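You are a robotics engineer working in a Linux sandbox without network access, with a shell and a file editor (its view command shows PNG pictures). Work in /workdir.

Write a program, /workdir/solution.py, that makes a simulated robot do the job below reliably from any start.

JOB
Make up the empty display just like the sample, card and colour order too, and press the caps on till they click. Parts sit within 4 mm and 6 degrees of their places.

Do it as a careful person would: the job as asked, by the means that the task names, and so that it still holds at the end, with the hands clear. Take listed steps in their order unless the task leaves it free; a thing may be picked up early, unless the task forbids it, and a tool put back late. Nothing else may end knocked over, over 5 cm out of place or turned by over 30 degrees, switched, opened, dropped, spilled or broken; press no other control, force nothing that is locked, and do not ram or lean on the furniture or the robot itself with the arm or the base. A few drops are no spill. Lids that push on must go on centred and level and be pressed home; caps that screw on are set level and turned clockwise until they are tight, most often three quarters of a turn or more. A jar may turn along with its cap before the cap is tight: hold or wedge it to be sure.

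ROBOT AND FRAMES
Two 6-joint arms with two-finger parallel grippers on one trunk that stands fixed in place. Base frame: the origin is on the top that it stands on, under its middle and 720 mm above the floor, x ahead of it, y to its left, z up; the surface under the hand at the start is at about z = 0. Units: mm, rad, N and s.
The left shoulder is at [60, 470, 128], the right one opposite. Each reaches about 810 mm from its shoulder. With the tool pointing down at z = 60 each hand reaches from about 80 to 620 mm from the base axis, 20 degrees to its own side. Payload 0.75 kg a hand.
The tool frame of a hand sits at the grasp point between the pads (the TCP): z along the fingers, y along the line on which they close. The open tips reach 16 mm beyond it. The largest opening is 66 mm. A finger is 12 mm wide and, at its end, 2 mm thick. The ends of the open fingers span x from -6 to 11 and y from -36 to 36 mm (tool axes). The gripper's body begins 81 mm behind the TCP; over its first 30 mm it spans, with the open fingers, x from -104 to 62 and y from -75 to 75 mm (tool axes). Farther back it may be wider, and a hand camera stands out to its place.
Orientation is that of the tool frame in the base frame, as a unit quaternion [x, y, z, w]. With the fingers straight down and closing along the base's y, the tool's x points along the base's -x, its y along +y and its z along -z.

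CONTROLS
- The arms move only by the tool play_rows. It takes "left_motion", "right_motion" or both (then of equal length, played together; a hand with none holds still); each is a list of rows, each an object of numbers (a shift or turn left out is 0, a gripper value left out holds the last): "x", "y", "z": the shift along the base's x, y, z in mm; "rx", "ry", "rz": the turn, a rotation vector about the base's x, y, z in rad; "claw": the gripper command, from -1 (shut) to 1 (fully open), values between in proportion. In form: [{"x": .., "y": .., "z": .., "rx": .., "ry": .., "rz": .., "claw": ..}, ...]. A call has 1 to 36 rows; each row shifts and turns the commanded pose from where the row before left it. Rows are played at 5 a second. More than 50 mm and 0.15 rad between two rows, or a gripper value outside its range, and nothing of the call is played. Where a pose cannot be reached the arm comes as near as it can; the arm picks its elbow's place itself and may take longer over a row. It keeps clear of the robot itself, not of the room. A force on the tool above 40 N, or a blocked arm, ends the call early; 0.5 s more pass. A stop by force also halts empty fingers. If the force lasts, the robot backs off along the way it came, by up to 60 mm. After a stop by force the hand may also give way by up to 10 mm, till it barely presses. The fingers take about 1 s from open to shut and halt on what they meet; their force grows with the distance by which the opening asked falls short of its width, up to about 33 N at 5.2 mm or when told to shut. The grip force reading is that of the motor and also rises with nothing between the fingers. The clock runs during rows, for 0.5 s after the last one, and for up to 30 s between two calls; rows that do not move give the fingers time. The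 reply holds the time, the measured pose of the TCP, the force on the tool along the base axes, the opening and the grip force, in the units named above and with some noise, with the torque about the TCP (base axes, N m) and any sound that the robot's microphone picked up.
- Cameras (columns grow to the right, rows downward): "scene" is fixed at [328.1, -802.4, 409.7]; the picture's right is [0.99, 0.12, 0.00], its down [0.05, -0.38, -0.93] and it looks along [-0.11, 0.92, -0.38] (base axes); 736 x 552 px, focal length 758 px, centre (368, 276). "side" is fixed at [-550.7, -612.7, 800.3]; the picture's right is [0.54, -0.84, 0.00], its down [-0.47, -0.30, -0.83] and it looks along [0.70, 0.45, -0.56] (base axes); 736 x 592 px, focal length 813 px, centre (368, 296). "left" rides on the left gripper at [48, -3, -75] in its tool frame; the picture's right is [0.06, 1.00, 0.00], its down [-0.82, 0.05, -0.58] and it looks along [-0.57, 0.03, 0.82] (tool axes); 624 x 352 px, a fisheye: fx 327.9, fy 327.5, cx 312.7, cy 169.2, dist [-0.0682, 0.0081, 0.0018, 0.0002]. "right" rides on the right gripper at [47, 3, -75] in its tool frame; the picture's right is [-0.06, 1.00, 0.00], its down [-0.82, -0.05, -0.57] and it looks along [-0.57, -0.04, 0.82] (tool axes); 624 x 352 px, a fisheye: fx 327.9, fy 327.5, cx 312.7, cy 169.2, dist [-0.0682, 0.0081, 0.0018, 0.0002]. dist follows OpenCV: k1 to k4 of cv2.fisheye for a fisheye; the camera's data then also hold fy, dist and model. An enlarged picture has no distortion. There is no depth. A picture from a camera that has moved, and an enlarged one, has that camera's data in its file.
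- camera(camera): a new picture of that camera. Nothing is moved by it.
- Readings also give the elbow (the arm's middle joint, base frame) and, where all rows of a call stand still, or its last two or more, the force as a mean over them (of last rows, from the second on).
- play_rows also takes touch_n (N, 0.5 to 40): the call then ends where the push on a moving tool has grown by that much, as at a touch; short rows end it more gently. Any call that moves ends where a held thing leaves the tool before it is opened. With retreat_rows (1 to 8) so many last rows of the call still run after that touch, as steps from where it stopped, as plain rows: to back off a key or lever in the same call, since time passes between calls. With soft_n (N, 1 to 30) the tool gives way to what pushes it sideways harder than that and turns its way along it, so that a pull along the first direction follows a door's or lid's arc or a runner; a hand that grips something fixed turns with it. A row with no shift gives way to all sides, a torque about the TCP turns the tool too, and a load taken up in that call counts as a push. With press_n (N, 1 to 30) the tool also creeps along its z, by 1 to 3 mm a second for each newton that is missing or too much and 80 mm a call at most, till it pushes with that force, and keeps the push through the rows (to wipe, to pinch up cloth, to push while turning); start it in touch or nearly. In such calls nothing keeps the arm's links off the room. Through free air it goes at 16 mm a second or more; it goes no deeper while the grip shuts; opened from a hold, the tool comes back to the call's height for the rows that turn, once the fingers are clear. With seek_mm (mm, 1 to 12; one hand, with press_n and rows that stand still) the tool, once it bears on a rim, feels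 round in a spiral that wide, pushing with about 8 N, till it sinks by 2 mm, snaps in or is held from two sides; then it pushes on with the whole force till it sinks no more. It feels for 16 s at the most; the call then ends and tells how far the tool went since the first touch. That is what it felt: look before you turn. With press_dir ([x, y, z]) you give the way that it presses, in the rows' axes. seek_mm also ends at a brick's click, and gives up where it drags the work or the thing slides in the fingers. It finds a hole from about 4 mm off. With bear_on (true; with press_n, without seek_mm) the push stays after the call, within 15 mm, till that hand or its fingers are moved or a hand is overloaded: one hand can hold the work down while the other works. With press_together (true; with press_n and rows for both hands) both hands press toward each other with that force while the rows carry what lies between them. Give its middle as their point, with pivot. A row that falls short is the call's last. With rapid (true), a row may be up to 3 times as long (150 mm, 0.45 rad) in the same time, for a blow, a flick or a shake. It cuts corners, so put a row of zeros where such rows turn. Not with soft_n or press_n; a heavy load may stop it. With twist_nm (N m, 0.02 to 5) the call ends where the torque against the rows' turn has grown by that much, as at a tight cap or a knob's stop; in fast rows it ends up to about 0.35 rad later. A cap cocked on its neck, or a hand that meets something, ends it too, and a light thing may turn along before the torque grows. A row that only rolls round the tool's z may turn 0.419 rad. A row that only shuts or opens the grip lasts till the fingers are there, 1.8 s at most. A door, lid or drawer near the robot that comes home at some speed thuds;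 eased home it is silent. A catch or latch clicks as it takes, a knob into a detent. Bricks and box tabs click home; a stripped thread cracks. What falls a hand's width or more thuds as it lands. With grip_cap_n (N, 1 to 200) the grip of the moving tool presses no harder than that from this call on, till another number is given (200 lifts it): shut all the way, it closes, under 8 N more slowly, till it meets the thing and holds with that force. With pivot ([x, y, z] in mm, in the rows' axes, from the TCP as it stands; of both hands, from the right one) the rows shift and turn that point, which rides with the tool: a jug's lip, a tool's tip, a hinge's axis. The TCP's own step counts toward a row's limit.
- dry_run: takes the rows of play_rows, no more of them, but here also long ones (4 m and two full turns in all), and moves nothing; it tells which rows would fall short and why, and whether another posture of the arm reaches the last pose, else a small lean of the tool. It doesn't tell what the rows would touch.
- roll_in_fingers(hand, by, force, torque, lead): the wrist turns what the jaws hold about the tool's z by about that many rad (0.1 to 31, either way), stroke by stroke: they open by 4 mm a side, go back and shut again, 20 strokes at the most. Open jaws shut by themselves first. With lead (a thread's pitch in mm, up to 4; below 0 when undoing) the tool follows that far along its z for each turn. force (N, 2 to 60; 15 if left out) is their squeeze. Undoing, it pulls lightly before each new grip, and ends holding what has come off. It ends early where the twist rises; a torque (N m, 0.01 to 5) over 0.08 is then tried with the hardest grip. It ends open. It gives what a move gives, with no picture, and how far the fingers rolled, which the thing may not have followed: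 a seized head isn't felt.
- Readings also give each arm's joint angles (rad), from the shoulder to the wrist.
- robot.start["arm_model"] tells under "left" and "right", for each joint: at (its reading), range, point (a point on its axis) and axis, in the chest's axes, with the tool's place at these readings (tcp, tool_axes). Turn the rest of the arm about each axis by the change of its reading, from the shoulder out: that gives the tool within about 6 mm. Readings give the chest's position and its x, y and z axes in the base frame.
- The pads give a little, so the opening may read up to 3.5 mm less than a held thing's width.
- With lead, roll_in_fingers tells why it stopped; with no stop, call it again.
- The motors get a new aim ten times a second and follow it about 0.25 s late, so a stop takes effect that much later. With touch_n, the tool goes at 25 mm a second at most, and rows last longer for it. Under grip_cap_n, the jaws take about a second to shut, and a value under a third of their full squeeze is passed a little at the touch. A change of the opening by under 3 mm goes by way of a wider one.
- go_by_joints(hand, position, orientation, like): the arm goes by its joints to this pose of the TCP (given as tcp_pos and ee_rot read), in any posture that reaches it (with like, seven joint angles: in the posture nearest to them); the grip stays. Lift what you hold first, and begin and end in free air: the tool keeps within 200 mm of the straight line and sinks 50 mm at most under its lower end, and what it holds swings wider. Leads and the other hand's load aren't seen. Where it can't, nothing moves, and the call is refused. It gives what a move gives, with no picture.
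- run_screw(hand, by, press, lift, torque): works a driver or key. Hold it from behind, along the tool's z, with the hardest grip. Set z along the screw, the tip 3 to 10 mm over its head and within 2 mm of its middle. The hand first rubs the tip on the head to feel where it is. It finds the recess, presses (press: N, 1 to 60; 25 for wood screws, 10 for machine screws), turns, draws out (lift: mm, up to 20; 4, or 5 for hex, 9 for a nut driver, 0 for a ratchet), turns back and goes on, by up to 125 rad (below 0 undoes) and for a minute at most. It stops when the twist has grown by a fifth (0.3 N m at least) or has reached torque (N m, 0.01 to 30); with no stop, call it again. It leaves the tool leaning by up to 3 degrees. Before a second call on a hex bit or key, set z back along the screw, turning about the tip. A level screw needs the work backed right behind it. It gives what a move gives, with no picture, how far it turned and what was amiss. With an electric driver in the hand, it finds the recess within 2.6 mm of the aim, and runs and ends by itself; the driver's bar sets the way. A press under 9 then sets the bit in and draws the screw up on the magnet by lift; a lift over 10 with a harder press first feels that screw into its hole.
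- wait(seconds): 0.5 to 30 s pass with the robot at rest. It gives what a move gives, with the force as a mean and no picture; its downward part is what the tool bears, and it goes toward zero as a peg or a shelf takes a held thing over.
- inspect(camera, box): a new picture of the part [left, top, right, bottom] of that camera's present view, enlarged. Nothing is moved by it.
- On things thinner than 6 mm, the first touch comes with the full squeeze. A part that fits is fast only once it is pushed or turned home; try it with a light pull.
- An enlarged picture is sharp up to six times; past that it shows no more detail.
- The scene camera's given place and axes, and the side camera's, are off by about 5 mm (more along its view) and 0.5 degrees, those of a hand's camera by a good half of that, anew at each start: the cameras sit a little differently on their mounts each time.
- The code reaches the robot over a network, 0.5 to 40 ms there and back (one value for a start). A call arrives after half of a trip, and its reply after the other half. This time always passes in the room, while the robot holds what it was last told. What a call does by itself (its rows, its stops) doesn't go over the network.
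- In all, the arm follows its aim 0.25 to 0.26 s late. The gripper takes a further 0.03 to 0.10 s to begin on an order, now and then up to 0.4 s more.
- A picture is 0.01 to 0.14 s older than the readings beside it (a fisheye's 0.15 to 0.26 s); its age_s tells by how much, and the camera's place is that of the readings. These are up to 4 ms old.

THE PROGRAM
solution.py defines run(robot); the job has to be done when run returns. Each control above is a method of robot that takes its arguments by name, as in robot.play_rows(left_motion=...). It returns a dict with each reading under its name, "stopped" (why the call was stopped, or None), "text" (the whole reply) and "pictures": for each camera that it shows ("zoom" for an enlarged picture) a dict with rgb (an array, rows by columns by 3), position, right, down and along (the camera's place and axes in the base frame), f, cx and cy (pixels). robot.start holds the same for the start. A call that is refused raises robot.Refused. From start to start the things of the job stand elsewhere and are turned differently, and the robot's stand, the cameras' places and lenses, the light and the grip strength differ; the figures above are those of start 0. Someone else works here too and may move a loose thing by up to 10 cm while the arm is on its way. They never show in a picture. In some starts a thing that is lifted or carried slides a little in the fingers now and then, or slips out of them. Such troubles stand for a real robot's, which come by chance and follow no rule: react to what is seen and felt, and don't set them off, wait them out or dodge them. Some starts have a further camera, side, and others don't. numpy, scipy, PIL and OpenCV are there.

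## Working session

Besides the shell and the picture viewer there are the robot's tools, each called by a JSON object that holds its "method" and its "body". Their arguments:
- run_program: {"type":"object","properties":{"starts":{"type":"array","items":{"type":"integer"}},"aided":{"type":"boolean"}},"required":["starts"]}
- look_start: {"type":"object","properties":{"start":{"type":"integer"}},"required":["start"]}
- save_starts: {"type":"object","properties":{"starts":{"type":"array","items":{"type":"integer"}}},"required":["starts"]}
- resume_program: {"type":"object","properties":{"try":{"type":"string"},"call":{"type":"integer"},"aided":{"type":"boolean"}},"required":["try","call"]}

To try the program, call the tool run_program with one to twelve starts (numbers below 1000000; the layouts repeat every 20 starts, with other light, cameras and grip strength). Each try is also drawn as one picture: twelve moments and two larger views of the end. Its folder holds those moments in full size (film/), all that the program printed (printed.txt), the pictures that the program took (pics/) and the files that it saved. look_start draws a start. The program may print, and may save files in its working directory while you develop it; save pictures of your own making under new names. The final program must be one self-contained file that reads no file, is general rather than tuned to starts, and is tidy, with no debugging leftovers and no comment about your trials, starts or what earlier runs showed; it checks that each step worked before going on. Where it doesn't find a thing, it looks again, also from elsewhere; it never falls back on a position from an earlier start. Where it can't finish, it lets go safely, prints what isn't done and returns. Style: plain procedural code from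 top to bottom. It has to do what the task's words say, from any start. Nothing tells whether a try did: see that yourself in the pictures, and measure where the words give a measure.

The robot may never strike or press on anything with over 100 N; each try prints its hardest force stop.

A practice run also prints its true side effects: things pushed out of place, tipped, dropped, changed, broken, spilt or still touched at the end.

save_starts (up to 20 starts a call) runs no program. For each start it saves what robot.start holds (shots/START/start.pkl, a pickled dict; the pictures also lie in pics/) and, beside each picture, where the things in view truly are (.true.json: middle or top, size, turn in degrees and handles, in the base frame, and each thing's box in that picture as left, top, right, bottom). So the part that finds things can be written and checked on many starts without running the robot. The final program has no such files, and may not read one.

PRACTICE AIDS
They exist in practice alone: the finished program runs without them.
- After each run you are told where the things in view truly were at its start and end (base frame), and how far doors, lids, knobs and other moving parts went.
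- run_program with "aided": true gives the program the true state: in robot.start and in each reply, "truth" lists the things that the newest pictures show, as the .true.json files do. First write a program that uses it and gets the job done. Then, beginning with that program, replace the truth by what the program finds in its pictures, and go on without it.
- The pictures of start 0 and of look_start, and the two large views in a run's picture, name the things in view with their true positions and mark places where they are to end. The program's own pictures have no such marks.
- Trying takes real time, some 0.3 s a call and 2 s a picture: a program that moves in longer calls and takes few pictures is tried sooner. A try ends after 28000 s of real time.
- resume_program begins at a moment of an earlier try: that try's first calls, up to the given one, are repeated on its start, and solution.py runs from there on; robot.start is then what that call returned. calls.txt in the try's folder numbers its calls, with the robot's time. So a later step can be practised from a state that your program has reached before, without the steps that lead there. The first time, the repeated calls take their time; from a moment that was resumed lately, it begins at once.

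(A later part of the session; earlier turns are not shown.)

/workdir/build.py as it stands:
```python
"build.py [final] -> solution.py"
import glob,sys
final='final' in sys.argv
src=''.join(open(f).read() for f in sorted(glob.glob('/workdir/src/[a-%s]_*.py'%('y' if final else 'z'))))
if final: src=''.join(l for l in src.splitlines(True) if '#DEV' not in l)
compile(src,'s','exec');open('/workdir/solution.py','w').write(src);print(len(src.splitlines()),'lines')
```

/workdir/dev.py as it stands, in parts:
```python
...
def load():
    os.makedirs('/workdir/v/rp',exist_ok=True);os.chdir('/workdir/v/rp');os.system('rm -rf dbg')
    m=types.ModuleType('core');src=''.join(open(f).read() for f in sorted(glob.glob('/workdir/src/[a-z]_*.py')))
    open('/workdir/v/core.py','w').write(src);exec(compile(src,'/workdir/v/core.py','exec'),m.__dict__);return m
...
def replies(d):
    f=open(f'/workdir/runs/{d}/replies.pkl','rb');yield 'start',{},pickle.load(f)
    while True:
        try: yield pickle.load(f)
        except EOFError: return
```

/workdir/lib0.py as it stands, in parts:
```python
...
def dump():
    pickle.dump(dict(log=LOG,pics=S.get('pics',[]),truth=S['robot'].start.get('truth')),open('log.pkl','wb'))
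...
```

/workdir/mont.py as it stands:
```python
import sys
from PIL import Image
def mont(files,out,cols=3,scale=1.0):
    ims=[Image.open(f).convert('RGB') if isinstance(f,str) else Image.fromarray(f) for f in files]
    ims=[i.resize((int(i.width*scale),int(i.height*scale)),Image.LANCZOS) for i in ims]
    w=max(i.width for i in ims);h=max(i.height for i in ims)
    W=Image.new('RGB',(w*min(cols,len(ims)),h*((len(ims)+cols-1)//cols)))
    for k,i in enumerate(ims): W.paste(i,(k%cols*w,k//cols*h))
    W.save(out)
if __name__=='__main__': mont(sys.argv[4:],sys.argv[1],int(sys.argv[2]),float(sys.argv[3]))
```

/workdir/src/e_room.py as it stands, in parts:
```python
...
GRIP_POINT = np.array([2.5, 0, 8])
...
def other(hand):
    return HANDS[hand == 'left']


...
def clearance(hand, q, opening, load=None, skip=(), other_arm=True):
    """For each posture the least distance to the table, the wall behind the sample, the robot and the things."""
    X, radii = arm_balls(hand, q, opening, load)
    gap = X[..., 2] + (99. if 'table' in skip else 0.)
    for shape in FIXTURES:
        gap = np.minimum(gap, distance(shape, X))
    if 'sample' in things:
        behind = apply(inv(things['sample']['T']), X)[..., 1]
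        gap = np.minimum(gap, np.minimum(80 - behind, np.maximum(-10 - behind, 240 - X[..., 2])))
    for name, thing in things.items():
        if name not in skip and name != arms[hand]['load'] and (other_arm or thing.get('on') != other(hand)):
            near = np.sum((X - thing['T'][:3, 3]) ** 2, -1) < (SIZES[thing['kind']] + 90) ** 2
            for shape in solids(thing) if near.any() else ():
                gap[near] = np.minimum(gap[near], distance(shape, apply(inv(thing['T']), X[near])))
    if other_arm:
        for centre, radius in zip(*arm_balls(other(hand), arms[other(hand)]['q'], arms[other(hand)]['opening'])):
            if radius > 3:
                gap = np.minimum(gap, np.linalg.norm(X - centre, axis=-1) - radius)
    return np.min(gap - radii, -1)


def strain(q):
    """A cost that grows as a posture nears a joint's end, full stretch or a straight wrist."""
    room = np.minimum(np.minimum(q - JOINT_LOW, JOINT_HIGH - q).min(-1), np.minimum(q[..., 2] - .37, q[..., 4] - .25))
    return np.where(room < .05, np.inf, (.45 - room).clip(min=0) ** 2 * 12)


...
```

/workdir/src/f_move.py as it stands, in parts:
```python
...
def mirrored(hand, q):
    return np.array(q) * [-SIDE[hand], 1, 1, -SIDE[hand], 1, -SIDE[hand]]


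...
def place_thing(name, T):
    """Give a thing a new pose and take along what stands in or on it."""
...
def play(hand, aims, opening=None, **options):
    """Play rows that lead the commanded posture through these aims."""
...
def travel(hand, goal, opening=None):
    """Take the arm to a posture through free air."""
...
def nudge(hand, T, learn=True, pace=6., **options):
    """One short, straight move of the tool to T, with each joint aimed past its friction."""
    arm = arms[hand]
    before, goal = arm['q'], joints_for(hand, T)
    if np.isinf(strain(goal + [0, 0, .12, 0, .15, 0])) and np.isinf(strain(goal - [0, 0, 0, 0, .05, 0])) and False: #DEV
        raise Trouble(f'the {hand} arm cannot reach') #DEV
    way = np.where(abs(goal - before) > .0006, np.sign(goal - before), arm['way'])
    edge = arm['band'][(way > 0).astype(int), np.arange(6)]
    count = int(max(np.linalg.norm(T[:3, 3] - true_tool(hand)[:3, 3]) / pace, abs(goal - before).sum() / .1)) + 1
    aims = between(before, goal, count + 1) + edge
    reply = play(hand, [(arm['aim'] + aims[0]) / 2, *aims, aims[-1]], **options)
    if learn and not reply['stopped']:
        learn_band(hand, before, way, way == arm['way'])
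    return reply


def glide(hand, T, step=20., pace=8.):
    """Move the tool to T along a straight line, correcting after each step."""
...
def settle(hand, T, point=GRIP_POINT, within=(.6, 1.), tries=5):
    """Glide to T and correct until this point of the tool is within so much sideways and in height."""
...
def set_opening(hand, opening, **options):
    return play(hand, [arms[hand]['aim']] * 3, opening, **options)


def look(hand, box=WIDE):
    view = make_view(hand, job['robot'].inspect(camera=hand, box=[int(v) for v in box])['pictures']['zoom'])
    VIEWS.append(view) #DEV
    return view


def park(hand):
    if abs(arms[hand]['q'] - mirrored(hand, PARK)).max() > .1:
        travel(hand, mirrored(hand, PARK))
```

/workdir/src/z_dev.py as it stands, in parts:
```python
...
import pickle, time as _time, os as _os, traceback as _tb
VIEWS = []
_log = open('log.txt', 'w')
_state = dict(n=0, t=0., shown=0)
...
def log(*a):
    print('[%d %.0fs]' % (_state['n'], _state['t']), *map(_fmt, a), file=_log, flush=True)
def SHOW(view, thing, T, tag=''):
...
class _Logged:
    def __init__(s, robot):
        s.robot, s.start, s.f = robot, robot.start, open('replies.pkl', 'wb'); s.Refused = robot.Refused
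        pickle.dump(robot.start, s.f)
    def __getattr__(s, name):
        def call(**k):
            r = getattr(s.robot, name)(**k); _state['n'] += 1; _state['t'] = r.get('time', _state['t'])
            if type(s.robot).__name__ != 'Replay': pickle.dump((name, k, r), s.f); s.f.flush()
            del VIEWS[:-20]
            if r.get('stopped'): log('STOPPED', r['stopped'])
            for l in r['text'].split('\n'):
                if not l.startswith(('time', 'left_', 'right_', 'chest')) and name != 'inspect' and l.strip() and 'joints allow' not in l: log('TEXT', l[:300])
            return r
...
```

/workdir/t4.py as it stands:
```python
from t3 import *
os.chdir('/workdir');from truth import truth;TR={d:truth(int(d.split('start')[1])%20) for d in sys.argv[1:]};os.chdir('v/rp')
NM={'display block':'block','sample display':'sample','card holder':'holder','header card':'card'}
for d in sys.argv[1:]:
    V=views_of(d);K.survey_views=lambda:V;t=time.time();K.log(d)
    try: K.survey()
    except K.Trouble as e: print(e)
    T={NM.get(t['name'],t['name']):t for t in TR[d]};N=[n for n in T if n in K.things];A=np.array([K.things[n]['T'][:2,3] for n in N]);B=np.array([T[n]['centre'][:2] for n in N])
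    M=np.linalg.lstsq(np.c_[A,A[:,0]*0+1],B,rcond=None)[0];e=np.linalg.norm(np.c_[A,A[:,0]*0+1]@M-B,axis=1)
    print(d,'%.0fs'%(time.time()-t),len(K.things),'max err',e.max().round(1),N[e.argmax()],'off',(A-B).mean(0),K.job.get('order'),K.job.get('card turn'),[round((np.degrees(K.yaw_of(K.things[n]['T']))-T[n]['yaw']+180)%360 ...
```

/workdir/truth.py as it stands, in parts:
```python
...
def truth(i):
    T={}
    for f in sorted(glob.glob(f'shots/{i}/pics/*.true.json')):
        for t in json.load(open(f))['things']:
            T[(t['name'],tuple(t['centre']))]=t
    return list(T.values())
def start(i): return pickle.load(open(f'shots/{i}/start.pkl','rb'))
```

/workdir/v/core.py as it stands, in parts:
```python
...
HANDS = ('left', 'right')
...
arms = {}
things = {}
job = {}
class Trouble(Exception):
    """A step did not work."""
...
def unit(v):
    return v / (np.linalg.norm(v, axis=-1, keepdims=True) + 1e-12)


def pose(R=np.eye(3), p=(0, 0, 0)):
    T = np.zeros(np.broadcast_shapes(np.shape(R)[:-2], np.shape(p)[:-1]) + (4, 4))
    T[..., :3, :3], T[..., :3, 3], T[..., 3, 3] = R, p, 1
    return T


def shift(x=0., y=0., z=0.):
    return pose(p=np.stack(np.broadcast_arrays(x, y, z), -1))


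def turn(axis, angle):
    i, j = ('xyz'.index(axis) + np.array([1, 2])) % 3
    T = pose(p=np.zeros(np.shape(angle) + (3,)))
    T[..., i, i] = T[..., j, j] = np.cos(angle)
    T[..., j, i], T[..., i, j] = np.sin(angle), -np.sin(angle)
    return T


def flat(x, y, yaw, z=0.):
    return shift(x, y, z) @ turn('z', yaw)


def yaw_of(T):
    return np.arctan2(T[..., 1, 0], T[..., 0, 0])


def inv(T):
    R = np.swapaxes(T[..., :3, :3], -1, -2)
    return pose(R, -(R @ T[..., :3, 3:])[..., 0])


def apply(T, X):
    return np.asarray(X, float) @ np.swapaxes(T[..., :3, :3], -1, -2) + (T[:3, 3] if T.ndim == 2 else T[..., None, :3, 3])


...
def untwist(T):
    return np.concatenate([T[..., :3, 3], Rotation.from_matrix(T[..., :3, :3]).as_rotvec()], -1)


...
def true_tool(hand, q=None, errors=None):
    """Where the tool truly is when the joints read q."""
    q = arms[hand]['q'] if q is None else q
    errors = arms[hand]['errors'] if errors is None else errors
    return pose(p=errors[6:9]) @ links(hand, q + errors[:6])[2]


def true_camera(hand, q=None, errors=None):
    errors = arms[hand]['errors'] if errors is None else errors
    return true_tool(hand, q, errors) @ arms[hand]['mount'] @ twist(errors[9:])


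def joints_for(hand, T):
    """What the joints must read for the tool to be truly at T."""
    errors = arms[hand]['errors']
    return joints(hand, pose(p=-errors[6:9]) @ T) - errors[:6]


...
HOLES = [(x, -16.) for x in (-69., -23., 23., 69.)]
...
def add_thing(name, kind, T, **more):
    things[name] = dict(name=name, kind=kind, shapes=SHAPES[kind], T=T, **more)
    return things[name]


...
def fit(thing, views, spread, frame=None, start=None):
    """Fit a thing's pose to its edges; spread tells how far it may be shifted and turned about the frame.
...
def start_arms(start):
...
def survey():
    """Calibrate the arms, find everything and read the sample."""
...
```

```bash
cd /workdir/src && python3 - <<'E'
s=open('e_room.py').read()
s=s.replace("np.minimum(80 - behind, np.maximum(-10 - behind, 240 - X[..., 2]))","80 - behind")
open('e_room.py','w').write(s)
s=open('f_move.py').read()
s=s.replace('''    if np.isinf(strain(goal + [0, 0, .12, 0, .15, 0])) and np.isinf(strain(goal - [0, 0, 0, 0, .05, 0])) and False: #DEV
        raise Trouble(f'the {hand} arm cannot reach') #DEV
''','')
s=s.replace('''def park(hand):''','''def look_at(hand, point, half=170):
    """An enlarged picture of the part of the hand camera's view round a point."""
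    Y = apply(inv(true_camera(hand)), point)
    size, half = np.array([624, 352]), np.array([half, min(half, 170)])
    middle = np.clip(size / 2 + 320 * np.arccos(unit(Y)[2]) * unit(Y[:2]), half, size - half)
    return look(hand, [*middle - half, *middle + half])


def park(hand):''')
open('f_move.py','w').write(s)
s=open('z_dev.py').read()
s=s.replace('''    def __init__(s, robot):
        s.robot, s.start, s.f = robot, robot.start, open('replies.pkl', 'wb'); s.Refused = robot.Refused
        pickle.dump(robot.start, s.f)
''','''    def __init__(s, robot):
        s.robot, s.start, s.f = robot, robot.start, open('replies.pkl', 'wb'); s.Refused = robot.Refused; s.upto = 0
        if RESUME and type(robot).__name__ != 'Replay':
            s.old, s.upto = open('/workdir/runs/%s/replies.pkl' % RESUME[0], 'rb'), RESUME[1]; s.start = pickle.load(s.old)
        pickle.dump(s.start, s.f)
''')
s=s.replace('''            r = getattr(s.robot, name)(**k); _state''','''            if _state['n'] < s.upto:
                n0, k0, r = pickle.load(s.old); assert n0 == name, ('resume diverged', _state['n'], n0, name)
            else: r = getattr(s.robot, name)(**k)
            _state''')
s=s.replace("VIEWS = []","VIEWS = []\nRESUME = None")
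open('z_dev.py','w').write(s)
E
cat > h_plan.py <<'E'
# ---------------------------------------------------------------- choosing grips

# For each kind of part: the height at which it is gripped, its width there, the squeeze, the leans of the tool
# that its camera can work with, how far it is lifted to come free and how far above its seat it starts to go in.
GRIPS = {'tube': dict(height=81, width=21.6, force=25, leans=range(-20, 61, 10), lift=42, entry=29),
         'cone': dict(height=79, width=11.6, force=6, leans=range(-20, 61, 10), lift=40, entry=92),
         'cap': dict(height=12.5, width=26, force=25, leans=range(-50, 41, 10), lift=45, entry=12),
         'card': dict(height=131, width=2, force=30, leans=range(-40, 41, 10), lift=36, entry=26)}
HOVER = 45.
SPINS = turn('z', np.radians(np.arange(0, 360, 8.)))


def planned_hold(kind, lean):
    """A part's pose in the tool when the tool leans by this angle, the camera on its upper side."""
    return shift(*GRIP_POINT) @ turn('y', -np.pi - lean) @ shift(z=-GRIPS[kind]['height'])


def pose_costs(hand, tools, rises, opening, load=None, skip=()):
    """How awkward it is to pass straight up or down through these heights over each tool pose."""
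    q = joints_for(hand, shift(z=np.array(rises, float))[:, None] @ tools)
    cost = strain(q).max(0) + .25 * np.sin(q[0, :, 3]) ** 2
    cost[abs(q[-1] - q[0]).max(-1) > 1.2] = np.inf
    able = np.isfinite(cost)
    if able.any():
        gap = clearance(hand, q[:, able], opening, load, skip, other_arm=False)
        wanted = np.minimum(8 + .3 * abs(np.array(rises) - rises[0]), 20)[:, None]
        cost[able] += np.where(gap.min(0) < 1.5, np.inf, np.max((1 - gap / wanted).clip(min=0) ** 2, 0) * 4)
    return cost


def best_pick(hand, part, hold):
    tools = part['T'] @ SPINS @ inv(hold)
    grip = GRIPS[part['kind']]
    cost = pose_costs(hand, tools, (0, 22, HOVER), grip['width'] + 17, skip=(part['name'],))
    return cost.min(), tools[cost.argmin()]


def best_spin(hand, part, hold, seat):
    """The cost and the turn about its axis with which a held part is best brought down onto a seat."""
    grip = GRIPS[part['kind']]
    low = grip['entry'] - 66 if part['kind'] == 'cone' else 0
    cost = pose_costs(hand, seat @ SPINS @ inv(hold), (low, grip['entry'], grip['entry'] + 35), grip['width'] + 10, skip=(part['name'], part.get('seat on')))
    return cost.min(), SPINS[cost.argmin()]


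def plan_move(part, seat):
    """The cheapest (cost, hand, tool pose for the pick) with which one hand takes a round part to its seat."""
    options = [(np.inf, None, None)]
    for hand in HANDS:
        for lean in np.radians(GRIPS[part['kind']]['leans']):
            hold = planned_hold(part['kind'], lean)
            cost, tool = best_pick(hand, part, hold)
            if np.isfinite(cost):
                options.append((cost + best_spin(hand, part, hold, seat)[0] + (lean - .1) ** 2, hand, tool))
    return min(options, key=lambda option: option[0])


E
cat > i_work.py <<'E'
# ---------------------------------------------------------------- handling the parts

STANDING = (4, 4, 1.2, .004, .004, .02)


def remeasure(view, name, spread, frame=None, least=.45):
    """Update a thing's pose from a view; tells whether it was seen where it should be."""
    thing = things[name]
    found = fit(thing, [view], spread, frame)
    change = untwist(inv(thing['T']) @ found['T']) #DEV
    log('  fit', name, found['share'], found['count'], change * np.repeat([1, 57.3], 3)) #DEV
    SHOW(view, thing, found['T']) #DEV
    seen = found['share'] > least and found['count'] > 15
    if seen:
        place_thing(name, found['T'])
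    return seen


def remeasure_held(hand, view):
    """Update how the load sits in the fingers; tells whether it is still there."""
    arm, tool = arms[hand], true_tool(hand, view['q'])
    place_thing(arm['load'], tool @ arm['hold'])
    seen = remeasure(view, arm['load'], (1.5, .6, 2, .015, .04, .01), tool @ shift(*GRIP_POINT))
    arm['hold'] = inv(tool) @ things[arm['load']]['T']
    return seen


def top_of(part):
    return apply(part['T'], [0, 0, GRIPS[part['kind']]['height']])


def pick(hand, part, tool):
    grip, arm, name = GRIPS[part['kind']], arms[hand], part['name']
    wanted = inv(part['T']) @ tool
    park(other(hand))
    travel(hand, joints_for(hand, shift(z=HOVER) @ tool), grip['width'] + 17)
    view = look_at(hand, top_of(part) - [0, 0, 20 * (part['kind'] != 'cap')])
    if part.get('on'):
        remeasure(view, part['on'], STANDING)
    remeasure(view, name, (3, 3, 1, .003, .003, .001) if part['kind'] == 'cap' else (.5, .5, .5, .025, .025, .001))
    settle(hand, shift(z=14) @ part['T'] @ wanted, within=(1, 2))
    remeasure(look_at(hand, top_of(part)), name, (1, 1, 1, .003, .003, .001) if part['kind'] == 'cap' else (.5, .5, .7, .01, .01, .001))
    settle(hand, part['T'] @ wanted)
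    reply = set_opening(hand, 0, grip_cap_n=grip['force'])
    reply = set_opening(hand, 0)
    log('gripped', name, arm['opening'], reply[hand + '_grip_force'])
    part['on'] = hand
    arm.update(load=name, hold=inv(true_tool(hand)) @ part['T'])
    remeasure_held(hand, look_at(hand, top_of(part)))
    glide(hand, shift(z=grip['lift']) @ true_tool(hand), step=12)
    log('lifted', arm['opening'])
    remeasure_held(hand, look_at(hand, top_of(part)))


def let_go(hand, part, on):
    set_opening(hand, GRIPS[part['kind']]['width'] + 10)
    arms[hand]['load'], part['on'] = None, on


def put(hand, part, seat_of, on):
    grip, arm, name = GRIPS[part['kind']], arms[hand], part['name']
    cost, spin = best_spin(hand, part, arm['hold'], seat_of())

    def tool_at(height):
        return seat_of() @ shift(z=height) @ spin @ inv(arm['hold'])

    def miss():
        return untwist(inv(seat_of() @ spin) @ part['T']) * np.repeat([1, 57.3], 3)

    travel(hand, joints_for(hand, tool_at(grip['entry'] + 35)))
    for height in (35, 14, 4):
        if height < 35:
            settle(hand, tool_at(grip['entry'] + height), arm['hold'][:3, 3], (1, 2) if height > 5 else (.25, 1))
        view = look_at(hand, part['T'][:3, 3])
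        remeasure(view, 'block', STANDING if height == 35 else (1, 1, .7, .003, .003, .006))
        if on != 'block':
            remeasure(view, on, (.3, .3, .3, .012, .012, .001))
        remeasure_held(hand, view)
        log('at', height, miss())
    settle(hand, tool_at(grip['entry'] + 2), arm['hold'][:3, 3], (.2, .8))
    for depth in {'tube': (4, 10, 18, 26), 'cone': (10, 30, 50, 64), 'cap': (3, 6, 10, 14, 20)}[part['kind']]:
        reply = nudge(hand, tool_at(grip['entry'] - depth), learn=False)
        log('in', depth, miss(), reply[hand + '_ft_force'], arm['opening'])
    if part['kind'] == 'cap':
        for force in (8, 15, 25):
            reply = play(hand, [arm['aim']] * 8, press_n=force, press_dir=[0, 0, -1])
            log('press', force, miss(), reply[hand + '_ft_force'], arm['opening'])
        arm['aim'] = arm['q'] + arm['band'].mean(0)
    SHOW(look_at(hand, top_of(part)), part, part['T'])
    let_go(hand, part, on)
    log('released', miss())
    place_thing(name, seat_of())
    glide(hand, shift(z=HOVER) @ true_tool(hand))
    view = look_at(hand, top_of(part))
    remeasure(view, 'block', STANDING)
    remeasure(view, name, (.5, .5, 3, .012, .012, .001))


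E
cat > y_run.py <<'E'
def run(robot):
    for store in (arms, things, job):
        store.clear()
    job.update(robot=robot, mounts={})
    start_arms(robot.start)
    survey()
    for k in (0, 1):
        colour, tube = job['order'][k], f'tube {k + 1}'
        for name, on, seat_of in ((tube, 'block', lambda: things['block']['T'] @ shift(*HOLES[k], 5)),
                                  (colour + ' cone', tube, lambda: things[tube]['T'] @ shift(z=2)),
                                  (colour + ' cap', tube, lambda: things[tube]['T'] @ shift(z=82))):
            things[name]['seat on'] = on if on != 'block' else None
            cost, hand, tool = plan_move(things[name], seat_of())
            log('PLAN', name, cost, hand, hand and np.degrees(np.arcsin(tool[2, 0])))
            if hand:
                pick(hand, things[name], tool)
                put(hand, things[name], seat_of, on)
E
cd /workdir && cat > t5.py <<'E'
"planner feasibility on all layouts from truth"
from dev import *
K=load();os.chdir('/workdir');import truth
NM={'display block':'block','sample display':'sample','card holder':'holder','header card':'card'}
def world(i):
    K.things.clear();K.start_arms(truth.start(i));k=0
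    for h in K.HANDS: K.arms[h]['q']=K.mirrored(h,K.PARK)
    for t in truth.truth(i):
        n=NM.get(t['name'],t['name']);kind=n if n in K.SHAPES else n.split()[-1]
        if n=='clear tube': k+=1;n=f'tube {k}'
        K.add_thing(n,kind,K.flat(*t['centre'][:2],np.radians(t['yaw']),t['foot_top_z'][0]))
    for r,c in (('tube rack','tube'),('cone rack','cone'),('holder','card')):
        P=[t for t in K.things.values() if t['kind']==c]
        if r not in K.things: K.add_thing(r,r,K.flat(*np.mean([p['T'][:2,3] for p in P],0),K.yaw_of(P[0]['T'])))
        for p in P: p['on']=r
    if 'sample' not in K.things: K.add_thing('sample','sample',K.flat(max(560,max(t['T'][0,3] for t in K.things.values())+110),-60,-np.pi/2))
if __name__=='__main__':
  for i in range(20):
    world(i);t=time.time();out=[];B=K.things['block']['T'];order=list(K.COLOURS)
    for kind,z in (('tube',5),('cone',7),('cap',87)):
        for k in range(4):
            n=f'tube {k+1}' if kind=='tube' else order[k]+' '+kind
            if n not in K.things: out.append('?');continue
            p=K.things[n];p['seat on']=None if kind=='tube' else f'tube {k+1}';S=B@K.shift(*K.HOLES[k],z)
            c,h,T=K.plan_move(p,S);out.append('--' if not h else '%s%d(%.1f)'%(h[0],round(np.degrees(np.arcsin(T[2,0]))),c));p['T']=S;p['on']='block'
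        out.append('|')
    print(i,*out,'%.0fs'%(time.time()-t))
E
python3 t5.py
```

```text
0 l20(0.1) l20(0.1) l20(0.1) l-20(0.2) | r10(0.0) r10(0.0) r10(0.0) r10(0.0) | r0(1.2) r10(1.6) r0(1.2) r0(1.2) | 3s
1 l10(0.0) l10(0.0) l10(0.0) l10(0.0) | r40(0.6) r50(0.9) r60(1.5) l60(1.8) | l0(1.2) l0(1.2) -- l0(1.2) | 3s
2 l10(0.0) l10(0.0) l10(0.0) l20(0.1) | r10(0.0) r10(0.0) r10(0.0) r10(0.0) | r0(1.2) r0(1.2) r0(1.2) r10(1.5) | 3s
3 r30(0.2) r20(0.1) l30(0.3) l20(0.1) | r10(0.0) r10(0.0) r10(0.0) r10(0.0) | r0(1.2) r0(1.2) r0(1.2) r0(1.2) | 4s
4 l10(0.0) l20(0.1) l30(0.2) r40(0.5) | r20(0.1) r20(0.1) r30(0.2) r30(0.2) | r10(1.5) r10(1.5) r20(1.7) r20(1.8) | 3s
5 l10(0.0) l10(0.0) l10(0.0) l10(0.1) | r10(0.0) r10(0.0) r20(0.2) r30(0.5) | r0(1.2) l20(1.7) r20(1.7) r30(1.8) | 3s
6 l10(0.0) l20(0.1) l20(0.2) r30(0.2) | l20(0.1) l20(0.1) r30(0.2) r20(0.1) | l0(1.2) r30(1.9) r20(1.7) r10(1.4) | 3s
7 l10(0.0) l10(0.0) l10(0.0) l10(0.0) | r10(0.0) r10(0.0) r10(0.0) r10(0.0) | l0(1.2) r0(1.2) r0(1.2) l0(1.2) | 4s
8 l10(0.0) l10(0.0) l20(0.1) l30(0.4) | r10(0.0) r10(0.0) r10(0.0) r10(0.0) | r0(1.2) r0(1.2) r10(1.5) r0(1.2) | 3s
9 l10(0.0) l10(0.0) l10(0.0) l20(0.1) | r0(0.0) r10(0.0) r10(0.0) r10(0.0) | r0(1.2) l10(1.5) r20(1.7) r0(1.2) | 3s
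10 l10(0.0) l10(0.0) l10(0.0) l10(0.0) | r40(0.6) r40(0.5) r30(0.3) r30(0.2) | l20(1.7) r30(1.9) l20(1.7) l0(1.2) | 3s
11 l30(0.2) l20(0.1) l10(0.0) l10(0.0) | r30(0.4) r30(0.2) r20(0.1) r20(0.1) | r30(1.9) r20(1.7) l10(1.5) r10(1.4) | 3s
12 l50(1.0) r30(0.2) r40(0.8) r30(0.2) | r10(0.0) r10(0.0) r10(0.0) r10(0.0) | r0(1.2) r0(1.2) r0(1.2) r10(1.5) | 3s
13 l10(0.0) l10(0.0) l10(0.0) l10(0.0) | r10(0.0) r10(0.0) r10(0.0) r10(0.0) | r0(1.2) r0(1.2) l0(1.3) r0(1.2) | 3s
14 l10(0.0) l10(0.0) l10(0.0) l10(0.0) | r30(0.3) r20(0.1) r10(0.0) r10(0.0) | r20(1.8) r10(1.5) l0(1.2) r30(2.0) | 3s
15 l10(0.0) l10(0.0) l10(0.0) l10(0.0) | r40(0.5) r30(0.2) r20(0.1) r10(0.0) | l0(1.2) l0(1.2) r10(1.5) r0(1.2) | 3s
16 l10(0.0) l10(0.0) l10(0.0) l10(0.0) | r10(0.0) r10(0.0) r10(0.0) r10(0.0) | r0(1.2) r0(1.2) r0(1.2) r0(1.2) | 3s
17 l10(0.0) l0(0.0) l0(0.0) l10(0.0) | r10(0.0) r10(0.0) r10(0.0) r10(0.0) | l20(1.7) r20(1.7) r0(1.2) r0(1.2) | 3s
18 l10(0.0) l10(0.0) l10(0.0) l10(0.0) | r10(0.0) r10(0.0) r10(0.0) r20(0.1) | r0(1.2) r0(1.2) r0(1.2) r0(1.3) | 3s
19 l10(0.0) l10(0.0) l10(0.0) l10(0.0) | l30(0.3) l30(0.3) r30(0.4) r30(0.2) | l20(1.9) l0(1.2) l0(1.4) l10(1.5) | 3s
```

```bash
cd /workdir && python3 build.py
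```

```text
1190 lines
```

{"method": "run_program", "body": {"starts": [0,11]}}

```text
start 0: the program ran to its end; ended at 512 s after 324 calls; force stops 0; side effects: none; picture: runs/011_start0/film.png
truly, at the start (base frame, mm): display block middle [231.0, -107.0, 17.0], turned -160.0 degrees; header card middle [496.0, 111.0, 79.0], turned -75.0 degrees; clear tube middle [255.0, 204.0, 52.0], turned -68.0 degrees; brown cone middle [347.0, -237.0, 48.0], turned -88.0 degrees; clear tube middle [274.0, 158.0, 52.0], turned -68.0 degrees; pink cone middle [297.0, -239.0, 48.0], turned -88.0 degrees; clear tube middle [302.0, 223.0, 52.0], turned -68.0 degrees; white cone middle [349.0, -287.0, 48.0], turned -88.0 degrees; clear tube middle [320.0, 176.0, 52.0], turned -68.0 degrees; green cone middle [299.0, -289.0, 48.0], turned -88.0 degrees; brown cap middle [444.0, -261.0, 8.0], turned -12.0 degrees; pink cap middle [397.0, 29.0, 8.0], turned 20.0 degrees; white cap middle [401.0, -157.0, 8.0], turned 87.0 degrees; green cap middle [135.0, -215.0, 8.0], turned 154.0 degrees; tube rack middle [288.0, 190.0, 15.0], turned -68.0 degrees; card holder middle [494.0, 110.0, 12.0], turned -75.0 degrees
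truly, at the end (base frame, mm): display block middle [231.0, -107.0, 17.0], turned -160.0 degrees; header card middle [496.0, 111.0, 79.0], turned -75.0 degrees; clear tube middle [290.0, -68.0, 55.0], turned 146.0 degrees; brown cone middle [289.0, -69.0, 54.0], turned 163.0 degrees; clear tube middle [247.0, -84.0, 55.0], turned 157.0 degrees; pink cone middle [250.0, -83.0, 54.0], turned 177.0 degrees; clear tube middle [302.0, 222.0, 52.0], turned -68.0 degrees; white cone middle [349.0, -287.0, 48.0], turned -88.0 degrees; clear tube middle [320.0, 176.0, 52.0], turned -68.0 degrees; green cone middle [299.0, -288.0, 48.0], turned -88.0 degrees; brown cap middle [290.0, -68.0, 97.0], turned -147.0 degrees; pink cap middle [247.0, -84.0, 97.0], turned 23.0 degrees; white cap middle [401.0, -157.0, 8.0], turned 87.0 degrees; green cap middle [135.0, -215.0, 8.0], turned 154.0 degrees; cone rack middle [323.0, -262.0, 14.0], turned -88.0 degrees; tube rack middle [288.0, 190.0, 15.0], turned -68.0 degrees

start 11: the program ran to its end; ended at 559 s after 351 calls; force stops 0; side effects: none; picture: runs/011_start11/film.png
truly, at the start (base frame, mm): display block middle [397.0, -12.0, 17.0], turned 175.0 degrees; header card middle [462.0, 238.0, 79.0], turned -119.0 degrees; clear tube middle [258.0, 213.0, 52.0], turned -81.0 degrees; brown cone middle [336.0, -147.0, 48.0], turned -92.0 degrees; clear tube middle [266.0, 164.0, 52.0], turned -81.0 degrees; pink cone middle [286.0, -145.0, 48.0], turned -92.0 degrees; clear tube middle [308.0, 221.0, 52.0], turned -81.0 degrees; white cone middle [334.0, -197.0, 48.0], turned -92.0 degrees; clear tube middle [316.0, 172.0, 52.0], turned -81.0 degrees; green cone middle [284.0, -195.0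, 48.0], turned -92.0 degrees; brown cap middle [283.0, 81.0, 8.0], turned 10.0 degrees; pink cap middle [219.0, -329.0, 8.0], turned 150.0 degrees; white cap middle [411.0, 132.0, 8.0], turned 35.0 degrees; green cap middle [149.0, -143.0, 8.0], turned -69.0 degrees; tube rack middle [287.0, 193.0, 15.0], turned -81.0 degrees; cone rack middle [310.0, -171.0, 14.0], turned -92.0 degrees
truly, at the end (base frame, mm): display block middle [389.0, -14.0, 17.0], turned 175.0 degrees; header card middle [462.0, 238.0, 79.0], turned -119.0 degrees; clear tube middle [403.0, -183.0, 11.0], turned 55.0 degrees; brown cone middle [446.0, 12.0, 44.0], turned -149.0 degrees; clear tube middle [413.0, 0.0, 55.0], turned 145.0 degrees; pink cone middle [416.0, 2.0, 54.0], turned 163.0 degrees; clear tube middle [308.0, 222.0, 52.0], turned -81.0 degrees; white cone middle [334.0, -197.0, 48.0], turned -93.0 degrees; clear tube middle [315.0, 172.0, 52.0], turned -81.0 degrees; green cone middle [284.0, -195.0, 48.0], turned -93.0 degrees; brown cap middle [475.0, -2.0, 42.0], turned 44.0 degrees; pink cap middle [413.0, 0.0, 97.0], turned 23.0 degrees; white cap middle [411.0, 132.0, 8.0], turned 35.0 degrees; green cap middle [149.0, -143.0, 8.0], turned -69.0 degrees; sample display middle [575.0, -10.0, 77.0], turned -93.0 degrees; cone rack middle [310.0, -171.0, 14.0], turned -93.0 degrees
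```

```bash
cd /workdir && sed -n '/things/,$p' runs/011_start0/log.txt | tail -n +2 | sed 's/  */ /g' | cut -c1-170 | awk '/PLAN/{n++} n<=3' ; tail -1 runs/011_start0/log.txt
```

```text
[38 75s] PLAN tube 1 0.07 left 20.00
[40 102s] fit tube rack 0.96 326 [ 0.25 -0.03 -1.47 -0.2 0.01 -0.1 ]
[40 102s] fit tube 1 0.81 173 [ 0.04 -0.21 -0.03 0.14 0.31 -0. ]
[44 108s] settle left 1 [ 0.31 0.38 -0.15] [ 0.24 -0.15 0.2 ]
[45 108s] fit tube 1 0.93 208 [-0.26 0.06 0.4 0.08 0.07 0. ]
[51 117s] settle left 4 [-0.72 -0.15 -0.84] [ 0.23 -0.12 0.04]
[53 120s] gripped tube 1 20.10 22.30
[54 120s] fit tube 1 0.88 194 [-0.94 0.15 -0.07 -0.04 -0.29 -0.05]
[58 126s] lifted 20.10
[59 126s] fit tube 1 0.71 294 [ 0.17 -0.1 -0.13 -0.03 -0.19 -0.04]
[62 135s] fit block 0.97 192 [ 0.2 -0.11 -0.01 -0. -0.01 -0.1 ]
[62 135s] fit tube 1 0.86 292 [-0.29 0.16 0.06 0.16 0.17 0.03]
[62 135s] at 35 [-2.5 -0.2 64.83 -0.62 2.05 1.09]
[67 142s] settle left 3 [-0.16 0.42 -1.79] [ 0.07 -0.04 -0.2 ]
[68 142s] fit block 1.00 204 [ 0.1 0.02 0.06 -0.01 -0. 0.03]
[68 142s] fit tube 1 0.86 292 [ 0.22 -0.19 -0. -0.13 -0.13 -0.02]
[68 142s] at 14 [ 1.23 1.17 41.33 0.05 -0.15 -0.2 ]
[74 150s] settle left 4 [1.49 0.52 2.29] [-0.11 -0.04 0.18]
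[75 150s] fit block 0.99 201 [-0.1 0.27 0.18 -0.01 0. 0.02]
[75 150s] fit tube 1 0.86 292 [-0.24 0.16 0.02 0.1 0.15 0.03]
[75 150s] at 4 [-0.43 2.61 35.36 0.32 0.02 0.3 ]
[81 158s] settle left 4 [ 0.5 1.57 -0.42] [0.28 0.18 0.34]
[82 160s] in 4 [-0.9 -0.65 25.91 0.14 -0.04 -0.03] (4.00 -11.30 1.80) 20.10
[83 161s] in 10 [-0.53 -1.51 18.77 -0.27 0.08 -0.15] (-0.70 0.40 2.80) 20.10
[84 163s] in 18 [-0.28 -1.74 10.36 -0.23 -0.03 -0.21] (0.30 0.20 3.20) 20.10
[85 164s] in 26 [-0.59 -1.95 2.47 -0.09 -0.1 -0.28] (0.30 -1.60 2.70) 20.10
[87 166s] released [-1.97 -1.32 1.31 -0.05 0.08 0.12]
[91 170s] fit block 1.00 220 [-0.04 -0.25 0.42 -0.02 -0. -0.04]
[91 170s] fit tube 1 0.96 182 [ 0.28 -0.39 1.82 -0.09 -0.11 0. ]
[91 170s] PLAN brown cone 0.01 right 10.00
[94 181s] fit cone rack 1.00 104 [ 0.46 -0.45 -0.01 -0.03 -0.02 -0.13]
[94 181s] fit brown cone 0.88 104 [-0.07 -0.05 0.01 -0.31 0.08 0. ]
[96 184s] settle right 0 [0.52 0.3 0.99] [ 0.27 -0.06 -0.06]
[97 184s] fit brown cone 0.85 124 [-0.25 0.23 -0.01 -0.05 0.01 0. ]
[98 186s] settle right 0 [-0.5 0.02 -0.71] [-0.38 -0.11 0.16]
[100 190s] gripped brown cone 9.80 14.50
[101 190s] fit brown cone 0.80 40 [ 0.45 -0.11 0.22 -0.18 0. 0.02]
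[105 196s] lifted 9.80
[106 196s] fit brown cone 0.90 86 [-0.13 -0.11 0.28 -0.07 0.04 0. ]
[108 202s] fit block 1.00 263 [-0.04 0.51 -0.51 0.21 -0. -0.06]
[108 202s] fit tube 1 0.87 110 [ 0.04 0.05 -0.02 -0.1 0.14 0. ]
[108 202s] fit brown cone 0.81 86 [-0.18 -0.29 -0.01 -0.26 0.15 0.02]
[108 202s] at 35 [ 4.52 1.25 131.41 0.65 -0.67 0.13]
[110 205s] settle right 0 [ 0.16 -0.36 -0.74] [-0.05 0.03 -0.33]
[111 205s] fit block 0.98 215 [ 0. 0.39 -0.08 0.12 -0. -0.02]
[111 205s] fit tube 1 0.86 109 [ 0.06 0.04 -0.01 -0.05 -0.02 -0. ]
[111 205s] fit brown cone 0.76 84 [ 0.59 0.5 -0.11 0.34 -0.35 -0.02]
[111 205s] at 14 [ 1.12 1.74 105.04 0.34 -0.34 -0.24]
[112 207s] settle right 0 [-0.13 0.03 0.17] [-0.03 0. 0.35]
[113 207s] fit block 0.99 213 [ 0.06 -0.02 -0.12 0.06 -0.01 0.1 ]
[113 207s] fit tube 1 0.79 105 [ 0.08 0.03 -0.01 -0.03 -0.02 -0. ]
[113 207s] fit brown cone 0.77 84 [ 0.11 0.1 -0.37 0.03 -0. -0. ]
[113 207s] at 4 [ 0.77 1.28 95.57 0.12 0.01 0.29]
[119 215s] settle right 4 [0.36 0.2 1.58] [0.07 0.07 0. ]
[120 217s] in 10 [ 0.36 -0.33 81.28 -0.02 0.15 0.05] (1.90 1.20 3.20) 9.80
[121 219s] in 30 [ 1.58 -0.66 63.07 -0.1 0.18 -0.08] (-0.40 0.50 3.20) 9.80
[122 221s] in 50 [-0.42 -1.78 43.08 -0.16 0.23 0.04] (1.10 1.00 2.60) 9.80
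[123 222s] in 64 [ 1.31 0.95 29.49 0.21 0.11 0.09] (0.30 1.50 4.00) 9.80
[125 224s] released [ 2.56 1.46 27.54 0.24 -0.15 0.17]
[129 228s] fit block 0.99 192 [-0.32 0.04 0.01 -0.02 0. -0.09]
[129 228s] fit brown cone 0.42 90 [ 0.06 0.02 0.13 -0.08 0.11 0. ]
[129 228s] PLAN brown cap 1.19 right 0.00
[131 234s] fit brown cap 0.77 111 [ 0.75 0.1 -0.41 -0. 0.01 0. ]
[134 239s] settle right 0 [0.83 0.11 1.11] [ 0.29 -0.47 -0.15]
[135 239s] fit brown cap 0.72 121 [ 0.03 0.07 -0.09 -0. 0. 0. ]
[136 240s] settle right 0 [ 0.38 0.04 -0.36] [-0.02 -0. 0.46]
[138 243s] gripped brown cap 25.30 22.60
[139 243s] fit brown cap 0.90 60 [ 0.72 -0.17 0.25 -0.05 0.17 -0.01]
[143 249s] lifted 25.30
[144 249s] fit brown cap 0.93 60 [ 0.09 -0.07 -0.13 -0.2 -0.03 -0. ]
[146 257s] fit block 0.96 323 [ 0.26 -0.14 -0.25 -0.09 -0.01 -0.03]
[146 257s] fit tube 1 0.93 132 [ 0.04 0.05 -0.03 0.07 0.01 0. ]
[146 257s] fit brown cap 0.67 60 [ 0.1 0. -0.01 -0.05 -0.1 -0. ]
[146 257s] at 35 [ 1.82 0.87 55.52 1.44 0.15 -0.44]
[148 260s] settle right 0 [ 0.4 -0.17 0.93] [ 0.07 -0.31 0.12]
[149 260s] fit block 0.94 302 [-0.25 0.05 -0.04 -0.05 -0.02 -0.01]
[149 260s] fit tube 1 0.97 88 [-0.03 0.11 -0.06 0.07 0.03 0. ]
[149 260s] fit brown cap 0.80 60 [-0.03 -0.06 0.06 -0.14 0. 0. ]
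[149 260s] at 14 [-0.13 1.16 27.03 -0.07 0.34 0.15]
[155 268s] settle right 4 [1.15 0.56 1.89] [ 0.11 -0.15 0.07]
[156 268s] fit block 0.93 287 [ 0. -0.22 -0.09 -0.05 -0.03 0. ]
[156 268s] fit tube 1 1.00 59 [-0.06 0.1 -0. -0.24 0.19 0. ]
[156 268s] fit brown cap 0.82 60 [ 0.08 0.03 -0.07 0.01 -0.18 -0. ]
[156 268s] at 4 [-1.81 1.02 17.53 0.18 -0.19 0.12]
[162 276s] settle right 4 [-0.15 -0.86 -0.17] [-0.34 0.19 0.04]
[163 278s] in 3 [-2.29 -1.72 10.34 -0.21 0.38 -0. ] (1.80 1.60 3.60) 25.30
[164 279s] in 6 [-1.8 -0.69 5.73 -0.18 0.28 -0.03] (1.90 2.50 2.90) 25.30
[165 280s] in 10 [-2.83 -1.29 4.58 -0.36 0.59 -0.04] (1.10 1.60 2.80) 25.30
[166 282s] in 14 [-2.92 -1.71 0.67 -0.35 0.6 0.09] (0.10 1.50 3.80) 25.30
[167 283s] TEXT heard: snap
[167 283s] in 20 [-3.86 -1.97 -0.9 -0.41 0.93 -0.08] (1.40 4.90 14.20) 25.30
[168 286s] press 8 [-2.99 -2.09 -1.1 -0.48 0.68 -0.25] (0.60 1.10 9.70) 25.30
[169 288s] press 15 [-4.16 -2.9 -2.16 -0.96 1.41 -0.36] (2.00 5.20 16.90) 25.30
[170 290s] press 25 [ -4.65 -4.55 -21.07 -1.35 1.81 -0.41] (-1.70 1.50 21.00) 21.80
[172 292s] released [ -1.34 -1.34 -36.18 -0.25 0.39 -0.29]
[176 297s] fit block 0.94 325 [ 0.14 -0.34 -0.15 -0.1 -0.02 -0.1 ]
[176 297s] fit brown cap 0.38 125 [-0.51 0.2 -1.06 -0.09 -0.2 -0. ]
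[324 512s] real 638.47 cpu 41.43
```

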